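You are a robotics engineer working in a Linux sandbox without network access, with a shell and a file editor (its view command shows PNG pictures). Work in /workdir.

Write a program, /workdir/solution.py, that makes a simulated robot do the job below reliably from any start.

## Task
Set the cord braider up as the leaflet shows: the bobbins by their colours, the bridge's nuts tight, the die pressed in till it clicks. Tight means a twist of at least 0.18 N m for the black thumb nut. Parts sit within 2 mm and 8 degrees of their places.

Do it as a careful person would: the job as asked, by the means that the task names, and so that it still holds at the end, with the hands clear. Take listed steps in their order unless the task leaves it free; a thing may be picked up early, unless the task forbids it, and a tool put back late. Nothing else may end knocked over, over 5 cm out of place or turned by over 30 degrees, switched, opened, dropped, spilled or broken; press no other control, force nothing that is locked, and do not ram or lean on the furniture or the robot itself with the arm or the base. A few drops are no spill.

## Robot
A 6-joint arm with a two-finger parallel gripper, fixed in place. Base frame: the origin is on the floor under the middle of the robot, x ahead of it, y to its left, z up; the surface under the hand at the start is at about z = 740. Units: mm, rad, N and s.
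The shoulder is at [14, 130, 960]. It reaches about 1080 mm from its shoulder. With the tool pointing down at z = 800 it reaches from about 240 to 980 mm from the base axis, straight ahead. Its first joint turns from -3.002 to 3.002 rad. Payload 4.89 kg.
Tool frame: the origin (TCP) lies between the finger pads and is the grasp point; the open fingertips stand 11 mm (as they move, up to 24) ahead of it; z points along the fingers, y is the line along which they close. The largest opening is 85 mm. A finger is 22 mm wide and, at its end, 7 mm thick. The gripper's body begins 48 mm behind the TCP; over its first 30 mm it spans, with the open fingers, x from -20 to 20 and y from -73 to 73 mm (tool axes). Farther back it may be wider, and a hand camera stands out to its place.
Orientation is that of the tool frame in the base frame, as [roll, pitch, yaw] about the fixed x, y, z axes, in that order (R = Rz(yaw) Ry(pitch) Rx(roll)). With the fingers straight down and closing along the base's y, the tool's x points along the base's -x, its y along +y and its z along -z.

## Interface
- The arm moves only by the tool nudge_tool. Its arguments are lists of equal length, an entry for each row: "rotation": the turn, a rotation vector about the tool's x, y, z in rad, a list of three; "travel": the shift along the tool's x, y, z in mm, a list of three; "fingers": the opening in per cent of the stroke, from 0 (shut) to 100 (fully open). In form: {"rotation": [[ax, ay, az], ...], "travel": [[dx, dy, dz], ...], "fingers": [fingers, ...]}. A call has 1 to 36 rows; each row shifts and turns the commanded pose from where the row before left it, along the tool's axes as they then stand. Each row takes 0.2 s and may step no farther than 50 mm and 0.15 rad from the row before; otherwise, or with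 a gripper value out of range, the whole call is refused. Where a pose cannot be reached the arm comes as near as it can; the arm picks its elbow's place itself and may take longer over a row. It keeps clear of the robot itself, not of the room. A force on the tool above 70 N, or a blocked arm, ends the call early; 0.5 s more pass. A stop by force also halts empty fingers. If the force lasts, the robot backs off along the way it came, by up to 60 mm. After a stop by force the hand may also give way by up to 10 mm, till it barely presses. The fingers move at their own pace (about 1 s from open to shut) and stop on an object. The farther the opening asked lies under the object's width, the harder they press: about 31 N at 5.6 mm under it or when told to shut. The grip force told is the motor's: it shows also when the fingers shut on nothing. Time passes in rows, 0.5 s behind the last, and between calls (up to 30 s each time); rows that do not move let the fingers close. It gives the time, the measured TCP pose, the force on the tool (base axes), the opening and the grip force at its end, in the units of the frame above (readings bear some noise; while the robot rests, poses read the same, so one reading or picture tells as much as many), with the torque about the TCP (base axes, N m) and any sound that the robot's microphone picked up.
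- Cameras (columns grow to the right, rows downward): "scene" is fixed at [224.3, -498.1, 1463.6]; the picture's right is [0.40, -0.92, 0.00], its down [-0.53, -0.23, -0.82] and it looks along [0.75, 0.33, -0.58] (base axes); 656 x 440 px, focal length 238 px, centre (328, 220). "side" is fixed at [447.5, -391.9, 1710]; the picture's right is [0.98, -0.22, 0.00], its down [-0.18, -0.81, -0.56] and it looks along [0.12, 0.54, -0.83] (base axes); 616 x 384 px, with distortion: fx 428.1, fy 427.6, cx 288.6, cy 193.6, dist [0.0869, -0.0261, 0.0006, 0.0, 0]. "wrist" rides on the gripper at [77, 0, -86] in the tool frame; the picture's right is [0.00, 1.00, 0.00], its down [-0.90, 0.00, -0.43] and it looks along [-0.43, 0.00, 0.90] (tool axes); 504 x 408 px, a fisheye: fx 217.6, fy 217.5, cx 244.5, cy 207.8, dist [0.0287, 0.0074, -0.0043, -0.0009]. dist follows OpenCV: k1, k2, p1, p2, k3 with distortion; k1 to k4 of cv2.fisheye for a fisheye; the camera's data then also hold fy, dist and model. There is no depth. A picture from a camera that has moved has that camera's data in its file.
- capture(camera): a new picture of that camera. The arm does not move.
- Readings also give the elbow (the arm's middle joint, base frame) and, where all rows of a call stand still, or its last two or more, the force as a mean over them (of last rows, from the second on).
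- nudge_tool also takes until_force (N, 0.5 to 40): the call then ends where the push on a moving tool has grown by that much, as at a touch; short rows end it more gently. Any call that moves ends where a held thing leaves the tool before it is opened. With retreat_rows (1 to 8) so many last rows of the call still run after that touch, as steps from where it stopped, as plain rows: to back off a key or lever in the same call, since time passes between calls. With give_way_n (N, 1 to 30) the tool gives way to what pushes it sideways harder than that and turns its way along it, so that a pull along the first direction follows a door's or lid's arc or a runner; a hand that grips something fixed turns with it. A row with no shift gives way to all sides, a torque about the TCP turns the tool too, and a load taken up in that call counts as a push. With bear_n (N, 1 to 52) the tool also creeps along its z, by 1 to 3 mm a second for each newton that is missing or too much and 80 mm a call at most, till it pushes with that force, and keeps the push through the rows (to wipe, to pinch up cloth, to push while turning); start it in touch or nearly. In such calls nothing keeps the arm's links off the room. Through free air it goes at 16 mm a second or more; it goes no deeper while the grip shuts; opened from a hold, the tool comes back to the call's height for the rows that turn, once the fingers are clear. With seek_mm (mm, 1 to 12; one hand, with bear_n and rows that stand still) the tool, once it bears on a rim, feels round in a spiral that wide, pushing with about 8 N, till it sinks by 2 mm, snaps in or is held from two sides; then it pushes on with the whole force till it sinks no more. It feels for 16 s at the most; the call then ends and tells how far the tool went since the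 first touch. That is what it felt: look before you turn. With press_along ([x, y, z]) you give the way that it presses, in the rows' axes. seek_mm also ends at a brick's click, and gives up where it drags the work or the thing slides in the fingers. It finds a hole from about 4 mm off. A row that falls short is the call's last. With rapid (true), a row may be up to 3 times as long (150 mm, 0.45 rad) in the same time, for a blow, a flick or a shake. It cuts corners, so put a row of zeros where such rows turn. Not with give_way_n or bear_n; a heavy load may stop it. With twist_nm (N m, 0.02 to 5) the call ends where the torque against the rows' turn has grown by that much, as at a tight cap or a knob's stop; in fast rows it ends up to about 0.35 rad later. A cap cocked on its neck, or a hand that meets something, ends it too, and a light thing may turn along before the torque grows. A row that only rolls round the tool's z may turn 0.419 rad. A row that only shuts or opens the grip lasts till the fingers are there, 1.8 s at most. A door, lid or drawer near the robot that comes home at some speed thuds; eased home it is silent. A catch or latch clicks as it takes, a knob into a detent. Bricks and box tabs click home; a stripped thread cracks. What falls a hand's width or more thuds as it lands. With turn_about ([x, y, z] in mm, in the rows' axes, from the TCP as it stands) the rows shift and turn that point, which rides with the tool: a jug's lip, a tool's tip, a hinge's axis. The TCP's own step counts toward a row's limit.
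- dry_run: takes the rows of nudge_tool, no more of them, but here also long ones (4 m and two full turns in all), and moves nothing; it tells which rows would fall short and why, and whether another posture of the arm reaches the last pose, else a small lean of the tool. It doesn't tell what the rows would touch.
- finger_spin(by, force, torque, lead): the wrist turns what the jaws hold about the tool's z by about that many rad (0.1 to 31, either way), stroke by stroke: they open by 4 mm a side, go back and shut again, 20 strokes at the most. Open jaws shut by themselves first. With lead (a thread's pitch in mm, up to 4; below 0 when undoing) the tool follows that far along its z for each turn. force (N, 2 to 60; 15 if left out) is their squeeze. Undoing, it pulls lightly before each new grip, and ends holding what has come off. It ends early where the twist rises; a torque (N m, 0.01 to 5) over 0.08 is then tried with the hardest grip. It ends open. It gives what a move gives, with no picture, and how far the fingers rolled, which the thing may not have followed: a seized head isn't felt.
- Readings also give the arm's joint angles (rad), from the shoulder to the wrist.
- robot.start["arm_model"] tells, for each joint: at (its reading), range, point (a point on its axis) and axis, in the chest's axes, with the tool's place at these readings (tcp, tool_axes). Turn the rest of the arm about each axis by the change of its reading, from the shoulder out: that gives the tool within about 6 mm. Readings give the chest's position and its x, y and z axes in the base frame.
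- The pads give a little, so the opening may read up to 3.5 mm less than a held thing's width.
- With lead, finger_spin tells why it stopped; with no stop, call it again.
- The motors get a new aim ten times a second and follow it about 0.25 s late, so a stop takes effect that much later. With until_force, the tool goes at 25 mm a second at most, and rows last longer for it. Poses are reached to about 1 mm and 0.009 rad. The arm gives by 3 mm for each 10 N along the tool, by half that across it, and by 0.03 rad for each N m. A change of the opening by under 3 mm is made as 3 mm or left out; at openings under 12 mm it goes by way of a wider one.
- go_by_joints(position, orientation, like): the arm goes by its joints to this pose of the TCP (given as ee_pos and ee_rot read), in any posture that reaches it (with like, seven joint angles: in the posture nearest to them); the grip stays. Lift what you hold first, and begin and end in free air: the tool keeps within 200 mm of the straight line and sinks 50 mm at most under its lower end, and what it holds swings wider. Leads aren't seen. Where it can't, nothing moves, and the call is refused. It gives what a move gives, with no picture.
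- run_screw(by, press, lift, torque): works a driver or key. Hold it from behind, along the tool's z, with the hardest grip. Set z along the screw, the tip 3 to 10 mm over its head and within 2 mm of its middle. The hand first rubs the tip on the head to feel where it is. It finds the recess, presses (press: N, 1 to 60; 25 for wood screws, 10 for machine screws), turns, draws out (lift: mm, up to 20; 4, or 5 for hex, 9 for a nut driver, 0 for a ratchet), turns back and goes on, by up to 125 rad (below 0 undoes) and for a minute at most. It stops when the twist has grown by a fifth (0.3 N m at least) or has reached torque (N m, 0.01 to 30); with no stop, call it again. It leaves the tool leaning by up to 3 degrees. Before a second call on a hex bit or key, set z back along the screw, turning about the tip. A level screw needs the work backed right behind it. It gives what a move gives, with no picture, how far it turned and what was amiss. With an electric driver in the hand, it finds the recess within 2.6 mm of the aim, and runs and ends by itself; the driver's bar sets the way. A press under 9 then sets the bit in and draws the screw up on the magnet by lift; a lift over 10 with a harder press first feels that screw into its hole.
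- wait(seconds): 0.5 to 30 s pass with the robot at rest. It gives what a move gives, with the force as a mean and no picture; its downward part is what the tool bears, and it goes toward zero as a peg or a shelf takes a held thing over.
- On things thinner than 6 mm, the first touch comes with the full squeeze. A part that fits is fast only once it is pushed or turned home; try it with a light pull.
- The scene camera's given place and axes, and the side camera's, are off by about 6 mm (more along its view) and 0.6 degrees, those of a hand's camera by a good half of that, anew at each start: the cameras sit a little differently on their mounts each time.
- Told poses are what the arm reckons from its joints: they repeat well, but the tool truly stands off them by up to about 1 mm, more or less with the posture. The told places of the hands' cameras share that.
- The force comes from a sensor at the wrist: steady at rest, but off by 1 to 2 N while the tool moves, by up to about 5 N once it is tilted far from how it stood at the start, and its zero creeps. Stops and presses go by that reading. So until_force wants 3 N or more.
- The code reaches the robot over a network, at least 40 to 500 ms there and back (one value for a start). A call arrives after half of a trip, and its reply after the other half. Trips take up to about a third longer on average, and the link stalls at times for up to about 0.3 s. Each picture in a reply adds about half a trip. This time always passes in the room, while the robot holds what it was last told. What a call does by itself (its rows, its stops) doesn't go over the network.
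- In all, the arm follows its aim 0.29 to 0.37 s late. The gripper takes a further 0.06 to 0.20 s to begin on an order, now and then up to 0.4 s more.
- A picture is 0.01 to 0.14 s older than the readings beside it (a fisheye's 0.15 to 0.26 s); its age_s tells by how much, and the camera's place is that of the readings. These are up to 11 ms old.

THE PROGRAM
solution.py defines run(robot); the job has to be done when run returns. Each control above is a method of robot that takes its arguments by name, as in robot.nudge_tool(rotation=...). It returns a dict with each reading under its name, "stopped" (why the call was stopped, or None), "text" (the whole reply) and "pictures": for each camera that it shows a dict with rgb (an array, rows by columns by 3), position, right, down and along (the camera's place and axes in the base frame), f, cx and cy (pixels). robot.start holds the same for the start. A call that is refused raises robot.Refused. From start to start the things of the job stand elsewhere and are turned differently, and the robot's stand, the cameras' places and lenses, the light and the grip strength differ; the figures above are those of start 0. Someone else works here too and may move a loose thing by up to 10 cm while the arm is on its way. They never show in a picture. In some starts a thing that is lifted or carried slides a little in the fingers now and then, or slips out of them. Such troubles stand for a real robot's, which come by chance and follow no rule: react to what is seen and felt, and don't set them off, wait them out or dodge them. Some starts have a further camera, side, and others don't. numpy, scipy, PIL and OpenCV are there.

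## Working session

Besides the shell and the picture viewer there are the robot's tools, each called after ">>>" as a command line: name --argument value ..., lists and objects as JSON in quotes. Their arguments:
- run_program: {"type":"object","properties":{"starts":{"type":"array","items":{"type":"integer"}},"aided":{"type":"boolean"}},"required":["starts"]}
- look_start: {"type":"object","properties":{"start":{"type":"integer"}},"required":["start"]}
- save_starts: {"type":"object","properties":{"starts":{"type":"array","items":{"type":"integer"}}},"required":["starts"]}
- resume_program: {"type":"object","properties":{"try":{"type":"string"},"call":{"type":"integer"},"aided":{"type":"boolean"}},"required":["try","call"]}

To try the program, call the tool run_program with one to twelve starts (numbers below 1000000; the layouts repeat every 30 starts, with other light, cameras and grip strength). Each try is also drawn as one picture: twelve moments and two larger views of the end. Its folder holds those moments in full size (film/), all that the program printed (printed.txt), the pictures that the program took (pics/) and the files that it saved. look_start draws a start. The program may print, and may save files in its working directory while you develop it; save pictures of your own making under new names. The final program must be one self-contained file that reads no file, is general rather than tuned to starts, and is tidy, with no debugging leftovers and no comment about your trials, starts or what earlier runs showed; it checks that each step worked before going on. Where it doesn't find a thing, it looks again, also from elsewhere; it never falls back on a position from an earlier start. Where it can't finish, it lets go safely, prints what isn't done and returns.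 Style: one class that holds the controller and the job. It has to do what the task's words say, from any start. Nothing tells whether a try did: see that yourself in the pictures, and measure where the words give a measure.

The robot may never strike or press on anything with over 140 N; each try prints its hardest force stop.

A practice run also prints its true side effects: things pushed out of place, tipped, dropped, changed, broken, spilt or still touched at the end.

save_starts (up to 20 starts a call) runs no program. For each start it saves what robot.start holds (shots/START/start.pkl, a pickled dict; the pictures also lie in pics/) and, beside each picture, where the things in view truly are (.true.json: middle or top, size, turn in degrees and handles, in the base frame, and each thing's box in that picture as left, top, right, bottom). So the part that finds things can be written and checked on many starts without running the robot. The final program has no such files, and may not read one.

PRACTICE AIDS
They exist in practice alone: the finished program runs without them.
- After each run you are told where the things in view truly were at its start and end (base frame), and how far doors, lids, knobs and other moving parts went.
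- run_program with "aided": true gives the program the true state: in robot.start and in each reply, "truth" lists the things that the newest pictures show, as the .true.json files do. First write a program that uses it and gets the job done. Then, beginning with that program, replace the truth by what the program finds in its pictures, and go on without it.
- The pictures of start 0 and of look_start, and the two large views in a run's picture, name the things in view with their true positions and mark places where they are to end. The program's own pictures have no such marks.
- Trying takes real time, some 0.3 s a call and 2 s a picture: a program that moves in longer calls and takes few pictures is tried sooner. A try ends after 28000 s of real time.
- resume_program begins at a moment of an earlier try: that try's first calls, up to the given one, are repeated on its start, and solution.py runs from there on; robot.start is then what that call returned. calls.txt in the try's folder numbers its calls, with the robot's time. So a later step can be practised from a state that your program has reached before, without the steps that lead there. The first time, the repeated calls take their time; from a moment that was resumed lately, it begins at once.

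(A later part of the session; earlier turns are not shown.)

>>> run_program --starts '[142,143,144,145,146,147,148,149,158,159,178,167]' --aided true

```text
start 142: the program ran to its end; ended at 1102 s after 388 calls; force stops 0; side effects: none; picture: runs/042_start142/film.png
truly, at the start (base frame, mm): scarlet bobbin middle [354.0, 754.0, 776.0], turned -45.0 degrees; ivory bobbin middle [288.0, 752.0, 776.0], turned 44.0 degrees; navy bobbin middle [368.0, 972.0, 768.0], turned -94.0 degrees; lemon bobbin middle [400.0, 800.0, 776.0], turned -45.0 degrees; ivory bobbin middle [474.0, 858.0, 776.0], turned 92.0 degrees; scarlet bobbin middle [380.0, 858.0, 776.0], turned -122.0 degrees; lemon bobbin middle [247.0, 814.0, 768.0], turned 64.0 degrees; navy bobbin middle [267.0, 543.0, 768.0], turned 50.0 degrees; die bridge middle [662.0, 492.0, 762.0], turned 51.0 degrees; black thumb nut middle [646.0, 337.0, 749.0], turned -63.0 degrees; black thumb nut middle [758.0, 418.0, 747.0], turned 33.0 degrees; braiding die middle [803.0, 518.0, 750.0], turned -113.0 degrees
truly, at the end (base frame, mm): scarlet bobbin middle [457.0, 603.0, 820.0], turned -40.0 degrees; ivory bobbin middle [594.0, 660.0, 820.0], turned 45.0 degrees; navy bobbin middle [554.0, 563.0, 820.0], turned -115.0 degrees; lemon bobbin middle [497.0, 700.0, 820.0], turned -66.0 degrees; ivory bobbin middle [457.0, 660.0, 820.0], turned 107.0 degrees; scarlet bobbin middle [594.0, 603.0, 820.0], turned -127.0 degrees; lemon bobbin middle [497.0, 563.0, 820.0], turned 79.0 degrees; navy bobbin middle [554.0, 700.0, 820.0], turned 46.0 degrees; die bridge middle [525.0, 631.0, 894.0], turned 135.0 degrees; black thumb nut middle [441.0, 716.0, 905.0], turned -104.0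 degrees; black thumb nut middle [610.0, 547.0, 905.0], turned -4.0 degrees; braiding die middle [525.0, 631.0, 900.0], turned -95.0 degrees
Trying again: the navy part is not in the fingers
The braider is set up.
calls 388 time 1101.4

start 143: the program ran to its end; ended at 886 s after 336 calls; force stops 0; side effects: none; picture: runs/042_start143/film.png
truly, at the start (base frame, mm): scarlet bobbin middle [649.0, 271.0, 776.0], turned -59.0 degrees; ivory bobbin middle [593.0, 356.0, 776.0], turned 49.0 degrees; navy bobbin middle [761.0, 401.0, 755.0], turned 0.0 degrees; lemon bobbin middle [730.0, 291.0, 776.0], turned 112.0 degrees; ivory bobbin middle [794.0, 217.0, 768.0], turned 102.0 degrees; scarlet bobbin middle [698.0, 347.0, 776.0], turned -90.0 degrees; lemon bobbin middle [682.0, 408.0, 768.0], turned -61.0 degrees; navy bobbin middle [476.0, 153.0, 768.0], turned 159.0 degrees; die bridge middle [669.0, -108.0, 762.0], turned -3.0 degrees; black thumb nut middle [517.0, -173.0, 750.0], turned 157.0 degrees; black thumb nut middle [611.0, -163.0, 755.0], turned 132.0 degrees; braiding die middle [768.0, -222.0, 749.0], turned -8.0 degrees; bobbin board middle [665.0, 315.0, 751.0], turned -90.0 degrees
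truly, at the end (base frame, mm): scarlet bobbin middle [599.0, 104.0, 820.0], turned -59.0 degrees; ivory bobbin middle [737.0, 47.0, 820.0], turned 54.0 degrees; navy bobbin middle [640.0, 7.0, 820.0], turned 175.0 degrees; lemon bobbin middle [696.0, 144.0, 820.0], turned 102.0 degrees; ivory bobbin middle [640.0, 143.0, 820.0], turned 102.0 degrees; scarlet bobbin middle [697.0, 7.0, 820.0], turned -129.0 degrees; lemon bobbin middle [600.0, 47.0, 820.0], turned -101.0 degrees; navy bobbin middle [736.0, 103.0, 820.0], turned 133.0 degrees; die bridge middle [668.0, 76.0, 894.0], turned -90.0 degrees; black thumb nut middle [668.0, 195.0, 905.0], turned 136.0 degrees; black thumb nut middle [668.0, -45.0, 905.0], turned 108.0 degrees; braiding die middle [668.0, 76.0, 900.0], turned -8.0 degrees
The braider is set up.
calls 336 time 885.7

start 144: the program ran to its end; ended at 869 s after 298 calls; force stops 0; side effects: none; picture: runs/042_start144/film.png
truly, at the start (base frame, mm): scarlet bobbin middle [258.0, 608.0, 768.0], turned 25.0 degrees; ivory bobbin middle [27.0, 717.0, 768.0], turned -86.0 degrees; navy bobbin middle [238.0, 952.0, 776.0], turned -10.0 degrees; lemon bobbin middle [232.0, 874.0, 776.0], turned 98.0 degrees; ivory bobbin middle [318.0, 929.0, 776.0], turned 170.0 degrees; scarlet bobbin middle [192.0, 914.0, 776.0], turned 43.0 degrees; lemon bobbin middle [144.0, 871.0, 776.0], turned 120.0 degrees; navy bobbin middle [224.0, 678.0, 768.0], turned 137.0 degrees; die bridge middle [520.0, 566.0, 762.0], turned 45.0 degrees; black thumb nut middle [458.0, 350.0, 747.0], turned -124.0 degrees; black thumb nut middle [594.0, 492.0, 747.0], turned -178.0 degrees; braiding die middle [668.0, 541.0, 749.0], turned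 -29.0 degrees; bridge board middle [540.0, 547.0, 749.0], turned -45.0 degrees
truly, at the end (base frame, mm): scarlet bobbin middle [316.0, 674.0, 820.0], turned 25.0 degrees; ivory bobbin middle [453.0, 730.0, 820.0], turned -86.0 degrees; navy bobbin middle [412.0, 634.0, 820.0], turned -25.0 degrees; lemon bobbin middle [356.0, 770.0, 820.0], turned 99.0 degrees; ivory bobbin middle [316.0, 731.0, 820.0], turned 169.0 degrees; scarlet bobbin middle [453.0, 674.0, 820.0], turned 28.0 degrees; lemon bobbin middle [356.0, 634.0, 820.0], turned 105.0 degrees; navy bobbin middle [412.0, 770.0, 820.0], turned 142.0 degrees; die bridge middle [384.0, 702.0, 894.0], turned 135.0 degrees; black thumb nut middle [299.0, 787.0, 905.0], turned -166.0 degrees; black thumb nut middle [469.0, 617.0, 905.0], turned 151.0 degrees; braiding die middle [384.0, 702.0, 900.0], turned -29.0 degrees
The braider is set up.
calls 298 time 868.3

start 145: the program ran to its end; ended at 987 s after 359 calls; force stops 1, the hardest at 73 N; side effects: none; picture: runs/042_start145/film.png
truly, at the start (base frame, mm): scarlet bobbin middle [260.0, 649.0, 776.0], turned 156.0 degrees; ivory bobbin middle [157.0, 620.0, 755.0], turned 133.0 degrees; navy bobbin middle [302.0, 844.0, 776.0], turned -97.0 degrees; lemon bobbin middle [339.0, 750.0, 776.0], turned 103.0 degrees; ivory bobbin middle [390.0, 802.0, 776.0], turned -20.0 degrees; scarlet bobbin middle [275.0, 789.0, 776.0], turned -45.0 degrees; lemon bobbin middle [229.0, 743.0, 776.0], turned -45.0 degrees; navy bobbin middle [281.0, 504.0, 768.0], turned 105.0 degrees; die bridge middle [582.0, 407.0, 762.0], turned 44.0 degrees; black thumb nut middle [580.0, 249.0, 747.0], turned -39.0 degrees; black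 thumb nut middle [640.0, 301.0, 747.0], turned -6.0 degrees; braiding die middle [726.0, 368.0, 749.0], turned 24.0 degrees
truly, at the end (base frame, mm): scarlet bobbin middle [386.0, 532.0, 820.0], turned 130.0 degrees; ivory bobbin middle [523.0, 589.0, 820.0], turned 154.0 degrees; navy bobbin middle [483.0, 492.0, 820.0], turned -96.0 degrees; lemon bobbin middle [426.0, 629.0, 820.0], turned 108.0 degrees; ivory bobbin middle [387.0, 589.0, 820.0], turned 10.0 degrees; scarlet bobbin middle [523.0, 533.0, 820.0], turned -56.0 degrees; lemon bobbin middle [426.0, 493.0, 820.0], turned -55.0 degrees; navy bobbin middle [483.0, 629.0, 820.0], turned 108.0 degrees; die bridge middle [455.0, 561.0, 894.0], turned -45.0 degrees; black thumb nut middle [370.0, 646.0, 905.0], turned -76.0 degrees; black thumb nut middle [540.0, 476.0, 905.0], turned -41.0 degrees; braiding die middle [455.0, 561.0, 900.0], turned 20.0 degrees
Trying again: the arm stopped on its way (stopped in row 17: the force on the tool passed its limit at 73 N (the readings are from after the stop); the commanded pose is now the measured one)
The braider is set up.
calls 359 time 987.1

start 146: the program ran to its end; ended at 913 s after 329 calls; force stops 0; side effects: none; picture: runs/042_start146/film.png
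truly, at the start (base frame, mm): scarlet bobbin middle [650.0, 291.0, 772.0], turned -45.0 degrees; ivory bobbin middle [584.0, 477.0, 768.0], turned 12.0 degrees; navy bobbin middle [798.0, 460.0, 755.0], turned -177.0 degrees; lemon bobbin middle [748.0, 333.0, 776.0], turned -90.0 degrees; ivory bobbin middle [819.0, 279.0, 770.0], turned -15.0 degrees; scarlet bobbin middle [748.0, 397.0, 776.0], turned -90.0 degrees; lemon bobbin middle [717.0, 461.0, 768.0], turned -122.0 degrees; navy bobbin middle [512.0, 310.0, 768.0], turned 39.0 degrees; die bridge middle [724.0, -60.0, 762.0], turned 2.0 degrees; black thumb nut middle [565.0, -123.0, 747.0], turned -131.0 degrees; black thumb nut middle [685.0, -173.0, 747.0], turned -11.0 degrees; braiding die middle [844.0, -95.0, 757.0], turned -56.0 degrees; brass bush middle [603.0, -255.0, 754.0], turned -90.0 degrees; brass bush middle [603.0, -310.0, 754.0], turned -90.0 degrees; pinion spindle middle [713.0, -255.0, 775.0], turned -90.0 degrees; brass bush middle [603.0, -365.0, 754.0], turned -90.0 degrees
truly, at the end (base frame, mm): scarlet bobbin middle [746.0, 57.0, 820.0], turned -55.0 degrees; ivory bobbin middle [690.0, 193.0, 820.0], turned -27.0 degrees; navy bobbin middle [689.0, 57.0, 820.0], turned -35.0 degrees; lemon bobbin middle [747.0, 194.0, 820.0], turned -115.0 degrees; ivory bobbin middle [786.0, 97.0, 820.0], turned -22.0 degrees; scarlet bobbin middle [650.0, 153.0, 820.0], turned -95.0 degrees; lemon bobbin middle [649.0, 97.0, 820.0], turned -162.0 degrees; navy bobbin middle [786.0, 153.0, 820.0], turned 14.0 degrees; die bridge middle [718.0, 125.0, 894.0], turned 90.0 degrees; black thumb nut middle [718.0, 5.0, 905.0], turned -167.0 degrees; black thumb nut middle [718.0, 245.0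, 905.0], turned -50.0 degrees; braiding die middle [718.0, 125.0, 900.0], turned -56.0 degrees
The braider is set up.
calls 329 time 912.4

start 147: the program ran to its end; ended at 1115 s after 342 calls; force stops 0; side effects: none; picture: runs/042_start147/film.png
truly, at the start (base frame, mm): scarlet bobbin middle [141.0, 754.0, 776.0], turned -45.0 degrees; ivory bobbin middle [-2.0, 782.0, 755.0], turned 74.0 degrees; navy bobbin middle [245.0, 939.0, 755.0], turned -37.0 degrees; lemon bobbin middle [199.0, 779.0, 776.0], turned -86.0 degrees; ivory bobbin middle [351.0, 776.0, 768.0], turned -29.0 degrees; scarlet bobbin middle [142.0, 865.0, 776.0], turned -22.0 degrees; lemon bobbin middle [52.0, 820.0, 768.0], turned -156.0 degrees; navy bobbin middle [48.0, 636.0, 768.0], turned 49.0 degrees; die bridge middle [450.0, 495.0, 762.0], turned 45.0 degrees; black thumb nut middle [258.0, 279.0, 747.0], turned -50.0 degrees; black thumb nut middle [521.0, 398.0, 747.0], turned -142.0 degrees; braiding die middle [558.0, 428.0, 749.0], turned -65.0 degrees
truly, at the end (base frame, mm): scarlet bobbin middle [245.0, 603.0, 820.0], turned -45.0 degrees; ivory bobbin middle [382.0, 659.0, 820.0], turned -102.0 degrees; navy bobbin middle [342.0, 563.0, 820.0], turned -66.0 degrees; lemon bobbin middle [285.0, 699.0, 820.0], turned -96.0 degrees; ivory bobbin middle [245.0, 660.0, 820.0], turned -24.0 degrees; scarlet bobbin middle [382.0, 603.0, 820.0], turned -23.0 degrees; lemon bobbin middle [285.0, 563.0, 820.0], turned -141.0 degrees; navy bobbin middle [342.0, 699.0, 820.0], turned 34.0 degrees; die bridge middle [314.0, 631.0, 894.0], turned 135.0 degrees; black thumb nut middle [228.0, 716.0, 905.0], turned -75.0 degrees; black thumb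 nut middle [398.0, 547.0, 905.0], turned -172.0 degrees; braiding die middle [314.0, 631.0, 900.0], turned -46.0 degrees
The braider is set up.
calls 342 time 1114.3

start 148: the program ran to its end; ended at 998 s after 403 calls; force stops 1, the hardest at 83 N; side effects: none; picture: runs/042_start148/film.png
truly, at the start (base frame, mm): scarlet bobbin middle [671.0, 248.0, 768.0], turned -124.0 degrees; ivory bobbin middle [601.0, 433.0, 768.0], turned -49.0 degrees; navy bobbin middle [1051.0, 365.0, 768.0], turned -166.0 degrees; lemon bobbin middle [859.0, 327.0, 768.0], turned -75.0 degrees; ivory bobbin middle [928.0, 338.0, 771.0], turned -135.0 degrees; scarlet bobbin middle [989.0, 480.0, 768.0], turned 20.0 degrees; lemon bobbin middle [764.0, 441.0, 776.0], turned 124.0 degrees; navy bobbin middle [612.0, 279.0, 768.0], turned 90.0 degrees; die bridge middle [818.0, -18.0, 762.0], turned 0.0 degrees; black thumb nut middle [697.0, -104.0, 749.0], turned 93.0 degrees; black thumb nut middle [828.0, -118.0, 747.0], turned 140.0 degrees; braiding die middle [900.0, -107.0, 749.0], turned -40.0 degrees; brass bush middle [703.0, -205.0, 754.0], turned -90.0 degrees; brass bush middle [703.0, -260.0, 754.0], turned -90.0 degrees; pinion spindle middle [813.0, -205.0, 775.0], turned -90.0 degrees; brass bush middle [703.0, -315.0, 754.0], turned -90.0 degrees
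truly, at the end (base frame, mm): scarlet bobbin middle [749.0, 203.0, 820.0], turned -124.0 degrees; ivory bobbin middle [790.0, 243.0, 820.0], turned -44.0 degrees; navy bobbin middle [886.0, 203.0, 820.0], turned -116.0 degrees; lemon bobbin middle [847.0, 243.0, 820.0], turned -75.0 degrees; ivory bobbin middle [886.0, 147.0, 820.0], turned -133.0 degrees; scarlet bobbin middle [846.0, 107.0, 820.0], turned 5.0 degrees; lemon bobbin middle [749.0, 147.0, 820.0], turned 109.0 degrees; navy bobbin middle [790.0, 106.0, 820.0], turned 96.0 degrees; die bridge middle [818.0, 175.0, 894.0], turned 90.0 degrees; black thumb nut middle [818.0, 295.0, 905.0], turned 85.0 degrees; black thumb nut middle [818.0, 55.0, 905.0], turned 102.0 degrees; braiding die middle [818.0, 175.0, 900.0], turned -39.0 degrees
Trying again: the arm stopped on its way (stopped in row 7: the force on the tool passed its limit at 83 N (the readings are from after the stop); the commanded pose is now the measured one)
The braider is set up.
calls 403 time 997.6

start 149: the program ran to its end; ended at 893 s after 299 calls; force stops 0; side effects: none; picture: runs/042_start149/film.png
truly, at the start (base frame, mm): scarlet bobbin middle [194.0, 732.0, 768.0], turned 125.0 degrees; ivory bobbin middle [-20.0, 729.0, 768.0], turned 111.0 degrees; navy bobbin middle [224.0, 882.0, 776.0], turned 179.0 degrees; lemon bobbin middle [179.0, 822.0, 776.0], turned -50.0 degrees; ivory bobbin middle [313.0, 814.0, 768.0], turned -28.0 degrees; scarlet bobbin middle [138.0, 871.0, 776.0], turned -50.0 degrees; lemon bobbin middle [72.0, 837.0, 776.0], turned 51.0 degrees; navy bobbin middle [72.0, 646.0, 768.0], turned 12.0 degrees; die bridge middle [437.0, 475.0, 762.0], turned 43.0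 degrees; black thumb nut middle [384.0, 346.0, 755.0], turned 133.0 degrees; black thumb nut middle [532.0, 400.0, 747.0], turned 113.0 degrees; braiding die middle [610.0, 475.0, 749.0], turned 0.0 degrees; brass bush middle [501.0, 281.0, 754.0], turned -45.0 degrees; brass bush middle [540.0, 243.0, 754.0], turned -45.0 degrees; pinion spindle middle [578.0, 359.0, 775.0], turned -45.0 degrees; pinion spindle middle [617.0, 320.0, 775.0], turned -45.0 degrees
truly, at the end (base frame, mm): scarlet bobbin middle [245.0, 603.0, 820.0], turned 158.0 degrees; ivory bobbin middle [382.0, 660.0, 820.0], turned 107.0 degrees; navy bobbin middle [342.0, 700.0, 820.0], turned -176.0 degrees; lemon bobbin middle [285.0, 700.0, 820.0], turned -80.0 degrees; ivory bobbin middle [245.0, 660.0, 820.0], turned -23.0 degrees; scarlet bobbin middle [382.0, 603.0, 820.0], turned -49.0 degrees; lemon bobbin middle [285.0, 563.0, 820.0], turned 56.0 degrees; navy bobbin middle [342.0, 563.0, 820.0], turned 14.0 degrees; die bridge middle [314.0, 631.0, 894.0], turned 135.0 degrees; black thumb nut middle [398.0, 547.0, 905.0], turned 94.0 degrees; black thumb nut middle [228.0, 716.0, 905.0], turned 106.0 degrees; braiding die middle [314.0, 631.0, 900.0], turned 4.0 degrees
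The braider is set up.
calls 299 time 892.4

start 158: the program ran to its end; ended at 941 s after 372 calls; force stops 0; side effects: none; picture: runs/042_start158/film.png
truly, at the start (base frame, mm): scarlet bobbin middle [733.0, 383.0, 776.0], turned -90.0 degrees; ivory bobbin middle [566.0, 434.0, 768.0], turned -27.0 degrees; navy bobbin middle [1006.0, 479.0, 768.0], turned 97.0 degrees; lemon bobbin middle [806.0, 327.0, 768.0], turned -94.0 degrees; ivory bobbin middle [883.0, 327.0, 768.0], turned -144.0 degrees; scarlet bobbin middle [813.0, 433.0, 776.0], turned 120.0 degrees; lemon bobbin middle [832.0, 506.0, 768.0], turned -12.0 degrees; navy bobbin middle [616.0, 248.0, 768.0], turned -64.0 degrees; die bridge middle [747.0, -26.0, 762.0], turned 5.0 degrees; black thumb nut middle [606.0, -118.0, 750.0], turned 38.0 degrees; black thumb nut middle [736.0, -98.0, 755.0], turned 170.0 degrees; braiding die middle [841.0, -110.0, 749.0], turned -177.0 degrees; brass bush middle [653.0, -205.0, 754.0], turned -90.0 degrees; brass bush middle [653.0, -260.0, 754.0], turned -90.0 degrees; brass bush middle [653.0, -315.0, 754.0], turned -90.0 degrees
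truly, at the end (base frame, mm): scarlet bobbin middle [699.0, 204.0, 820.0], turned -85.0 degrees; ivory bobbin middle [836.0, 147.0, 820.0], turned -27.0 degrees; navy bobbin middle [740.0, 107.0, 820.0], turned 102.0 degrees; lemon bobbin middle [797.0, 243.0, 820.0], turned -102.0 degrees; ivory bobbin middle [739.0, 244.0, 820.0], turned -144.0 degrees; scarlet bobbin middle [796.0, 107.0, 820.0], turned 95.0 degrees; lemon bobbin middle [699.0, 147.0, 820.0], turned -6.0 degrees; navy bobbin middle [836.0, 204.0, 820.0], turned -64.0 degrees; die bridge middle [768.0, 176.0, 894.0], turned 90.0 degrees; black thumb nut middle [768.0, 295.0, 905.0], turned 0.0 degrees; black thumb nut middle [768.0, 55.0, 905.0], turned 135.0 degrees; braiding die middle [768.0, 176.0, 900.0], turned -176.0 degrees
The braider is set up.
calls 372 time 940.7

start 159: the program ran to its end; ended at 959 s after 341 calls; force stops 0; side effects: none; picture: runs/042_start159/film.png
truly, at the start (base frame, mm): scarlet bobbin middle [760.0, 416.0, 776.0], turned -89.0 degrees; ivory bobbin middle [690.0, 441.0, 776.0], turned -112.0 degrees; navy bobbin middle [972.0, 475.0, 768.0], turned 69.0 degrees; lemon bobbin middle [878.0, 329.0, 770.0], turned -54.0 degrees; ivory bobbin middle [955.0, 425.0, 755.0], turned -87.0 degrees; scarlet bobbin middle [844.0, 499.0, 776.0], turned 9.0 degrees; lemon bobbin middle [758.0, 480.0, 776.0], turned -89.0 degrees; navy bobbin middle [655.0, 169.0, 768.0], turned -123.0 degrees; die bridge middle [818.0, -18.0, 762.0], turned 0.0 degrees; black thumb nut middle [743.0, -71.0, 755.0], turned -69.0 degrees; black thumb nut middle [814.0, -121.0, 747.0], turned 54.0 degrees; braiding die middle [944.0, -123.0, 749.0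], turned 91.0 degrees
truly, at the end (base frame, mm): scarlet bobbin middle [749.0, 203.0, 820.0], turned -90.0 degrees; ivory bobbin middle [886.0, 147.0, 820.0], turned -112.0 degrees; navy bobbin middle [790.0, 107.0, 820.0], turned 35.0 degrees; lemon bobbin middle [749.0, 147.0, 820.0], turned -57.0 degrees; ivory bobbin middle [789.0, 243.0, 820.0], turned -135.0 degrees; scarlet bobbin middle [846.0, 106.0, 820.0], turned 15.0 degrees; lemon bobbin middle [846.0, 243.0, 820.0], turned -88.0 degrees; navy bobbin middle [886.0, 203.0, 820.0], turned -148.0 degrees; die bridge middle [819.0, 175.0, 894.0], turned -90.0 degrees; black thumb nut middle [818.0, 55.0, 905.0], turned -108.0 degrees; black thumb nut middle [818.0, 295.0, 905.0], turned 21.0 degrees; braiding die middle [819.0, 175.0, 900.0], turned 103.0 degrees
The braider is set up.
calls 341 time 958.8

start 178: the program ran to its end; ended at 1051 s after 421 calls; force stops 1, the hardest at 70 N; side effects: none; picture: runs/042_start178/film.png
truly, at the start (base frame, mm): scarlet bobbin middle [671.0, 247.0, 768.0], turned -124.0 degrees; ivory bobbin middle [601.0, 433.0, 768.0], turned -49.0 degrees; navy bobbin middle [1051.0, 364.0, 768.0], turned -166.0 degrees; lemon bobbin middle [859.0, 326.0, 768.0], turned -75.0 degrees; ivory bobbin middle [928.0, 338.0, 771.0], turned -135.0 degrees; scarlet bobbin middle [989.0, 479.0, 768.0], turned 20.0 degrees; lemon bobbin middle [764.0, 441.0, 776.0], turned 124.0 degrees; navy bobbin middle [612.0, 278.0, 768.0], turned 90.0 degrees; die bridge middle [818.0, -18.0, 762.0], turned 0.0 degrees; black thumb nut middle [697.0, -104.0, 749.0], turned 93.0 degrees; black thumb nut middle [828.0, -118.0, 747.0], turned 140.0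 degrees; braiding die middle [900.0, -107.0, 749.0], turned -40.0 degrees
truly, at the end (base frame, mm): scarlet bobbin middle [749.0, 203.0, 820.0], turned -123.0 degrees; ivory bobbin middle [790.0, 244.0, 820.0], turned -54.0 degrees; navy bobbin middle [789.0, 107.0, 820.0], turned 174.0 degrees; lemon bobbin middle [846.0, 243.0, 820.0], turned -78.0 degrees; ivory bobbin middle [887.0, 147.0, 820.0], turned -137.0 degrees; scarlet bobbin middle [846.0, 107.0, 820.0], turned 5.0 degrees; lemon bobbin middle [749.0, 147.0, 820.0], turned 108.0 degrees; navy bobbin middle [886.0, 203.0, 820.0], turned 65.0 degrees; die bridge middle [818.0, 174.0, 894.0], turned 90.0 degrees; black thumb nut middle [818.0, 295.0, 905.0], turned 48.0 degrees; black thumb nut middle [818.0, 55.0, 905.0], turned 103.0 degrees; braiding die middle [818.0, 174.0, 900.0], turned -40.0 degrees
Trying again: the arm stopped on its way (stopped in row 7: the force on the tool passed its limit at 70 N (the readings are from after the stop); the commanded pose is now the measured one)
The braider is set up.
calls 421 time 1051.1

start 167: the program ran to its end; ended at 938 s after 356 calls; force stops 0; side effects: none; picture: runs/042_start167/film.png
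truly, at the start (base frame, mm): scarlet bobbin middle [301.0, 783.0, 776.0], turned -143.0 degrees; ivory bobbin middle [194.0, 783.0, 776.0], turned 63.0 degrees; navy bobbin middle [354.0, 906.0, 776.0], turned 153.0 degrees; lemon bobbin middle [367.0, 760.0, 768.0], turned 4.0 degrees; ivory bobbin middle [397.0, 836.0, 776.0], turned 39.0 degrees; scarlet bobbin middle [256.0, 896.0, 755.0], turned -128.0 degrees; lemon bobbin middle [207.0, 859.0, 768.0], turned -150.0 degrees; navy bobbin middle [205.0, 717.0, 776.0], turned 74.0 degrees; die bridge middle [591.0, 495.0, 762.0], turned 45.0 degrees; black thumb nut middle [446.0, 441.0, 747.0], turned 3.0 degrees; black thumb nut middle [619.0, 404.0, 751.0], turned -37.0 degrees; braiding die middle [708.0, 469.0, 749.0], turned 116.0 degrees
truly, at the end (base frame, mm): scarlet bobbin middle [386.0, 603.0, 820.0], turned -143.0 degrees; ivory bobbin middle [523.0, 660.0, 820.0], turned 63.0 degrees; navy bobbin middle [483.0, 700.0, 820.0], turned 144.0 degrees; lemon bobbin middle [426.0, 700.0, 820.0], turned -1.0 degrees; ivory bobbin middle [386.0, 660.0, 820.0], turned 34.0 degrees; scarlet bobbin middle [523.0, 603.0, 820.0], turned 130.0 degrees; lemon bobbin middle [426.0, 563.0, 820.0], turned 165.0 degrees; navy bobbin middle [483.0, 563.0, 820.0], turned 64.0 degrees; die bridge middle [454.0, 632.0, 894.0], turned 135.0 degrees; black thumb nut middle [540.0, 547.0, 905.0], turned -29.0 degrees; black thumb nut middle [370.0, 716.0, 905.0], turned -60.0 degrees; braiding die middle [454.0, 632.0, 900.0], turned 122.0 degrees
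The braider is set up.
calls 356 time 938.3
```

```bash
cd /workdir; for s in 145 148 178; do echo "=== $s"; grep -n -B12 -A8 'passed its limit at' runs/042_start$s/log.txt | head -24 | cut -c1-250; done
```

```text
=== 145
103-[99 171s]    check_grip -> False ERR[ 0.06 -0.08  1.11] T0/180  cpu0
104-[100 172s]      . nudge_ 1 0.0  pos [537.7 583.5 909.5] F [-0.3  2.   1.2] Tz 0.27 w 29.1 g 27.0 q6 -2.641   
105-[101 173s]      . nudge_ 1 0.0  pos [537.7 583.7 909.6] F [-0.6  2.3  1.8] Tz 0.29 w 29.1 g 28.2 q6 -2.635   
106-[101 173s]   hover -> [ 68.4 -28.3 820. ]T0   cpu0
107-[102 176s]      . nudge_ 2 0.0 {'until_force': 5} pos [537.7 583.8 844.3] F [-0.6  2.6  2.5] Tz 0.28 w 29.1 g 27.6 q6 -2.637 stopped in row 2: the force on the tool changed by as much as was asked; the commanded pose now lies on the row's line, a
108-[102 176s]   lower -> 0.53   cpu0
109-[103 178s]      . nudge_ 1 47.674418604651166  pos [537.7 583.8 844.2] F [-0.6  2.2  1.6] Tz 0.28 w 40.3 g 0.0 q6 -2.637   
110-[104 179s]      . nudge_ 2 47.674418604651166  pos [591.9 565.1 877.2] F [-1.1  1.7  1.1] Tz 0.2 w 40.3 g 0.1 q6 -2.672   
111-[106 180s]      sees ivory True 0.61 [ 0.11 -0.14 -0.87] ERR[-0.06 -0.33 -0.87] T0/180
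112-[106 180s]  fit -> None   cpu3
113-[106 180s]  >> fit (navy, [ 68.4  28.3 820. ]T0)
114-[106 180s]   plan_grasp -> {tool=[-163.1   82.8  793.6]T180 lift=50 width=30 tilt=0.00 seats=True} ERR[-0.45 -0.32  0.17] T0/0  cpu0
115:[107 184s]      . nudge_ 19 47.674418604651166  pos [375.  520.4 865.7] F [ 6.3 -0.3  0.1] Tz -0.04 w 55.7 g 3.3 q6 -0.892 stopped in row 17: the force on the tool passed its limit at 73 N (the readings are from after the stop); the commanded pos
116:[107 184s]   pick RAISED the arm stopped on its way (stopped in row 17: the force on the tool passed its limit at 73 N (the readings are from after the stop); the commanded pose is now the measured one) 
117-[108 187s]      . nudge_ 2 47.674418604651166 {'until_force': 15} pos [383.2 516.4 909.2] F [ 0.   0.7 -0.4] Tz 0.03 w 40.3 g 0.1 q6 -0.92   
118-[108 187s]   recover -> None   cpu0
119-[109 189s]      . nudge_ 1 100.0  pos [383.2 516.3 909.2] F [-0.3  0.6 -0.1] Tz 0.02 w 84.8 g 0.0 q6 -0.92   
120-[110 191s]      . nudge_ 6 100.0  pos [ 348.8  722.1 1005. ] F [-0.5  1.   0. ] Tz 0.0 w 84.8 g 0.0 q6 -0.639   
121-[113 195s]      . nudge_ 12 100.0  pos [330.7 750.5 982.2] F [0.1 0.8 0.4] Tz 0.0 w 84.8 g 0.0 q6 0.962   
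122-[116 198s]      . nudge_ 6 100.0  pos [240.7 671.8 983.6] F [0.2 0.3 0.1] Tz 0.0 w 84.8 g 0.1 q6 0.326   
123-[119 202s]      . nudge_ 6 100.0  pos [ 416.1  522.6 1004.9] F [0.2 0.9 0.3] Tz 0.01 w 84.8 g 0.1 q6 -0.028   
124-[122 206s]      . nudge_ 9 100.0  pos [535.3 474.3 993.6] F [0.5 0.2 0.1] Tz 0.01 w 84.8 g 0.1 q6 -1.424   
=== 148
47-[43 69s]   plan_grasp -> {tool=[158.  296.7 808.3]T150 lift=50 width=30 tilt=0.00 seats=False} ERR[-0.2  -1.29  0.  ] T0/0  cpu0
48-[44 73s]      . nudge_ 15 47.674418604651166  pos [948.1 454.7 863.5] F [-0.9 -0.7  1.4] Tz 0.0 w 41.2 g 0.0 q6 -0.178   
49-[46 74s]      sees scarlet True 0.81 [-0.    0.1   0.06] ERR[-0.2  -1.19  0.06] T0/0
50-[47 76s]      . nudge_ 1 47.674418604651166  pos [961.1 463.1 836.2] F [-0.9  0.   1.1] Tz -0.04 w 41.2 g 0.1 q6 -0.185   
51-[48 76s]      . nudge_ 1 47.674418604651166  pos [962.6 463.1 835.5] F [-0.7 -0.2  1.2] Tz -0.01 w 41.2 g 0.0 q6 -0.175   
52-[49 78s]      . nudge_ 1 47.674418604651166 {'until_force': 6} pos [976.7 471.5 808.4] F [-1.3 -0.2  1.9] Tz -0.05 w 41.2 g 0.1 q6 -0.171   
53-[50 80s]      . nudge_ 1 0.0  pos [976.7 471.6 808.2] F [-1.3 -0.2  2. ] Tz -0.04 w 30.0 g 31.0 q6 -0.171   
54-[51 83s]      . nudge_ 2 0.0 {'until_force': 20} pos [976.5 471.6 858.2] F [-0.8 -0.1  0.6] Tz -0.05 w 30.0 g 30.6 q6 -0.171   
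55-[51 83s]   pick -> None   cpu0
56-[51 83s]   >> set_down ()
57-[53 84s]    check_grip -> False ERR[-0.3  -0.23 -0.73] T0/0  cpu0
58-[53 84s]    plan_spot -> [-220.  -40.  770.]T0   cpu0
59:[54 86s]      . nudge_ 14 0.0  pos [831.8 342.8 854.2] F [ 4.5  1.7 -6.7] Tz 0.02 w 29.7 g 30.8 q6 -0.283 stopped in row 7: the force on the tool passed its limit at 83 N (the readings are from after the stop); the commanded pose is now the measur
60:[54 86s]   set_down RAISED the arm stopped on its way (stopped in row 7: the force on the tool passed its limit at 83 N (the readings are from after the stop); the commanded pose is now the measured one) 
61-[55 87s]      . nudge_ 1 0.0 {'until_force': 10} pos [831.3 342.8 855.7] F [ 1.4 -0.2  0.9] Tz 0.05 w 29.7 g 31.0 q6 -0.283 stopped in row 1: the force on the tool changed by as much as was asked; the commanded pose now lies on the row's line, as 
62-[55 87s]    >> set_down ()
63-[57 88s]     check_grip -> False ERR[ 1.23  0.78 -0.76] T1/3  cpu0
64-[57 88s]     plan_spot -> [-220.  -40.  770.]T0   cpu0
65-[58 93s]      . nudge_ 19 0.0  pos [584.3 129.6 835.6] F [-0.7  0.2  0.7] Tz -0.05 w 29.7 g 30.8 q6 -0.606   
66-[59 95s]      . nudge_ 2 0.0 {'until_force': 3} pos [585.  129.4 809.3] F [-0.2  0.6  1.8] Tz -0.05 w 29.7 g 30.9 q6 -0.604 stopped in row 2: the force on the tool changed by as much as was asked; the commanded pose now lies on the row's line, as 
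67-[59 95s]     lower -> 10.94   cpu0
68-[60 96s]      . nudge_ 1 47.674418604651166  pos [584.7 129.2 809.3] F [-0.2  0.3  0.7] Tz -0.03 w 40.9 g 0.0 q6 -0.606   
=== 178
48-[44 74s]   plan_grasp -> {tool=[157.4 296.3 808.8]T150 lift=50 width=30 tilt=0.00 seats=False} ERR[-0.61 -1.11  0.47] T0/0  cpu0
49-[45 78s]      . nudge_ 15 47.674418604651166  pos [947.2 453.8 864.4] F [ 1.2 -0.3 -0.6] Tz 0.09 w 41.3 g 0.1 q6 -0.178   
50-[47 79s]      sees scarlet True 0.77 [ 0.18 -0.09  0.12] ERR[-0.44 -1.2   0.59] T0/0
51-[48 81s]      . nudge_ 1 47.674418604651166  pos [960.7 462.  837.4] F [1.6 0.8 0.1] Tz 0.03 w 41.3 g 0.0 q6 -0.187   
52-[49 82s]      . nudge_ 1 47.674418604651166  pos [961.8 462.8 835.9] F [1.7 0.1 0. ] Tz 0.08 w 41.3 g 0.1 q6 -0.175   
53-[50 84s]      . nudge_ 1 47.674418604651166 {'until_force': 6} pos [975.6 470.4 807.9] F [ 1.6 -0.2  0. ] Tz 0.1 w 41.3 g 0.0 q6 -0.173   
54-[51 85s]      . nudge_ 1 0.0  pos [975.6 470.3 808.1] F [ 1.5 -0.1  0.4] Tz 0.09 w 30.0 g 33.9 q6 -0.171   
55-[52 88s]      . nudge_ 2 0.0 {'until_force': 20} pos [976.1 470.1 858. ] F [ 2.4  0.  -1.4] Tz 0.1 w 30.0 g 34.0 q6 -0.173   
56-[52 88s]   pick -> None   cpu0
57-[52 88s]   >> set_down ()
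58-[54 89s]    check_grip -> False ERR[-0.09 -1.36  0.57] T0/0  cpu0
59-[54 89s]    plan_spot -> [-220.  -40.  770.]T0   cpu0
60:[55 91s]      . nudge_ 14 0.0  pos [832.4 341.7 853.8] F [ 4.6 -2.3 -6.9] Tz 0.21 w 29.7 g 33.7 q6 -0.284 stopped in row 7: the force on the tool passed its limit at 70 N (the readings are from after the stop); the commanded pose is now the measur
61:[55 91s]   set_down RAISED the arm stopped on its way (stopped in row 7: the force on the tool passed its limit at 70 N (the readings are from after the stop); the commanded pose is now the measured one) 
62-[56 92s]      . nudge_ 1 0.0 {'until_force': 10} pos [831.6 341.8 855.1] F [ 3.3 -3.1  0.2] Tz 0.22 w 29.7 g 33.2 q6 -0.281 stopped in row 1: the force on the tool changed by as much as was asked; the commanded pose now lies on the row's line, as 
63-[56 92s]    >> set_down ()
64-[58 93s]     check_grip -> False ERR[ 0.94 -0.95  0.22] T1/3  cpu0
65-[58 93s]     plan_spot -> [-220.  -40.  770.]T0   cpu0
66-[59 98s]      . nudge_ 19 0.0  pos [583.6 128.6 836.4] F [ 1.3 -0.9 -1.2] Tz 0.12 w 29.7 g 34.1 q6 -0.62   
67-[60 100s]      . nudge_ 2 0.0 {'until_force': 3} pos [584.1 128.3 809.9] F [ 1.4 -0.9  0.4] Tz 0.12 w 29.7 g 33.3 q6 -0.62 stopped in row 2: the force on the tool changed by as much as was asked; the commanded pose now lies on the row's line, as f
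68-[60 100s]     lower -> 12.04   cpu0
69-[61 102s]      . nudge_ 1 47.674418604651166  pos [584.1 128.3 809.9] F [ 1.4 -0.7 -0.4] Tz 0.12 w 40.5 g 0.0 q6 -0.62   
```

```bash
cd /workdir && for f in runs/042*/log.txt; do echo == $f; awk '/>> fit \(bridge/{f=1} />> fit \(nut/{f=0} f' $f | grep -E 'lower|feel_in|sees' | cut -c1-140; done; cat sh.py
```

```text
== runs/042_start142/log.txt
[217 432s]      sees bridge True 0.81 [ 0.76 -0.44 -0.05] ERR[ 1.01 -0.27 -0.05] T0/0
[226 452s]   lower -> 0.55   cpu0
[230 456s]      sees bridge True 0.76 [ 1.22 -0.54  0.31] ERR[ 2.08 -0.04  0.31] T0/0
== runs/042_start143/log.txt
[189 308s]      sees bridge True 0.84 [ 0.37 -0.27  0.05] ERR[1.22 0.52 0.05] T0/0
[197 325s]   lower -> 0.34   cpu0
[201 328s]      sees bridge True 0.82 [ 0.68 -0.47  0.05] ERR[ 1.27 -0.93  0.05] T0/0
== runs/042_start144/log.txt
[177 314s]      sees bridge True 0.83 [ 0.55 -0.04  0.04] ERR[ 0.46 -0.92  0.04] T0/0
[185 332s]   lower -> 0.04   cpu0
[189 335s]      sees bridge True 0.80 [-0.73  0.47  0.15] ERR[-0.96  0.02  0.15] T0/0
== runs/042_start145/log.txt
[215 374s]      sees bridge True 0.88 [-0.11 -0.04 -0.05] ERR[-0.85 -0.19 -0.05] T0/0
[224 391s]   lower -> -0.24   cpu0
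[228 395s]      sees bridge True 0.86 [-0.8   1.63 -0.78] ERR[-1.35  1.13 -0.78] T0/0
== runs/042_start146/log.txt
[208 366s]      sees bridge True 0.78 [-0.4  -0.05 -0.06] ERR[-0.85  0.1  -0.06] T0/0
[216 384s]   lower -> -0.03   cpu0
[220 387s]      sees bridge True 0.83 [0.76 0.87 0.12] ERR[0.81 0.69 0.12] T0/0
== runs/042_start147/log.txt
[224 517s]      sees bridge True 0.79 [0.11 0.39 0.05] ERR[-0.05 -0.3   0.05] T0/0
[232 538s]   lower -> 0.26   cpu0
[236 543s]      sees bridge True 0.85 [-0.49  0.29  0.09] ERR[-1.14  0.15  0.09] T0/0
== runs/042_start148/log.txt
[234 384s]      sees bridge True 0.81 [0.03 0.24 0.01] ERR[-0.23 -0.24  0.01] T0/0
[241 400s]   lower -> -0.20   cpu0
[245 403s]      sees bridge True 0.78 [-0.28  0.62  0.12] ERR[-0.54 -0.04  0.12] T0/0
== runs/042_start149/log.txt
[178 338s]      sees bridge True 0.83 [-0.15  0.52  0.11] ERR[ 0.56 -0.31  0.11] T0/0
[185 354s]   lower -> 1.41   cpu0
[189 358s]      sees bridge True 0.83 [ 0.35 -0.87 -0.4 ] ERR[ 0.57 -1.04 -0.4 ] T0/0
== runs/042_start158/log.txt
[202 329s]      sees bridge True 0.83 [-0.23 -0.37 -0.11] ERR[-0.28 -0.42 -0.11] T0/0
[210 346s]   lower -> -0.01   cpu0
[214 349s]      sees bridge True 0.79 [0.21 0.67 0.27] ERR[ 0.39 -0.17  0.27] T0/0
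== runs/042_start159/log.txt
[217 408s]      sees bridge True 0.81 [ 0.85 -0.91  0.14] ERR[-0.95 -1.43  0.14] T0/0
[225 424s]   lower -> 10.73   cpu0
[226 432s]   feel_in -> 0.48   cpu0
[230 435s]      sees bridge True 0.82 [-0.07  0.17 -0.03] ERR[-2.17 -0.43 -0.03] T0/0
== runs/042_start167/log.txt
[208 345s]      sees bridge True 0.77 [ 0.39 -0.03  0.04] ERR[-0.55  0.52  0.04] T0/0
[216 362s]   lower -> -0.92   cpu0
[220 366s]      sees bridge True 0.73 [0.38 0.66 0.03] ERR[0.26 0.52 0.03] T0/0
== runs/042_start178/log.txt
[254 436s]      sees bridge True 0.82 [ 0.34 -0.35  0.06] ERR[-0.28 -0.93  0.06] T0/0
[262 453s]   lower -> -0.12   cpu0
[266 456s]      sees bridge True 0.78 [0.05 0.6  0.09] ERR[-0.28  0.67  0.09] T0/0
from core import *
import pickle, vis, sys
np.set_printoptions(suppress=True,precision=2,linewidth=200)
KIND={'scarlet bobbin':'scarlet','ivory bobbin':'ivory','navy bobbin':'navy','lemon bobbin':'lemon','black thumb nut':'nut','braiding die':'die','die bridge':'bridge'}
def load(run):
    import glob
    p=glob.glob(f'/workdir/runs/{run}')[0]; d=pickle.load(open(p+'/shots.pkl','rb')); d['path']=p; return d
def view(d,s):
    rgb=s['rgb'] if 'rgb' in s else cv2.imread(f"{d['path']}/s{s['n']}.png")[...,::-1]
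    f,fy,cx,cy,dist=s['lens']; v=Record(rgb=rgb.astype(np.float32),told=s['told'],pose=s['told']@d['mount'],f=f,fy=fy,cx=cx,cy=cy,fisheye=True,dist=dist,layers={},tool=s['tool'],cast=d['cast'])
    mask_hand(v,v.tool,s['width']); return v
def shot(d,n): return min(d['shots'],key=lambda s:abs(s['n']-n))
def truth(s,kind,near):
    c=[t for t in s['truth'] or [] if KIND.get(t['name'])==kind]
    return min(c,key=lambda t:np.linalg.norm(np.array(t['centre'])-near)) if c else None
def crop(v,pt,half=50,z=4,draw=(),gamma=1):
    c=project(v,np.asarray(pt,float)[None])[0]; x,y=int(c[0]),int(c[1]); im=np.pad(v.rgb,((300,300),(300,300),(0,0)))[y-half+300:y+half+300,x-half+300:x+half+300]
    im=(255*(np.clip(im,0,255)/255)**gamma).astype(np.uint8); im=vis.up(im,z)
    for kind,pose,col in draw:
        eye=carry(np.linalg.inv(pose),v.pose[:3,3])[None]; si,no,le,sil=outline(SHAPES[kind],eye); px=lens(v,si[0]@pose[:3,:3].T@v.pose[:3,:3])
        for p,l in zip(px,le[0]):
            if l>0: cv2.circle(im,(int((p[0]-x+half+.5)*z),int((p[1]-y+half+.5)*z)),1,col,-1)
    return im
```

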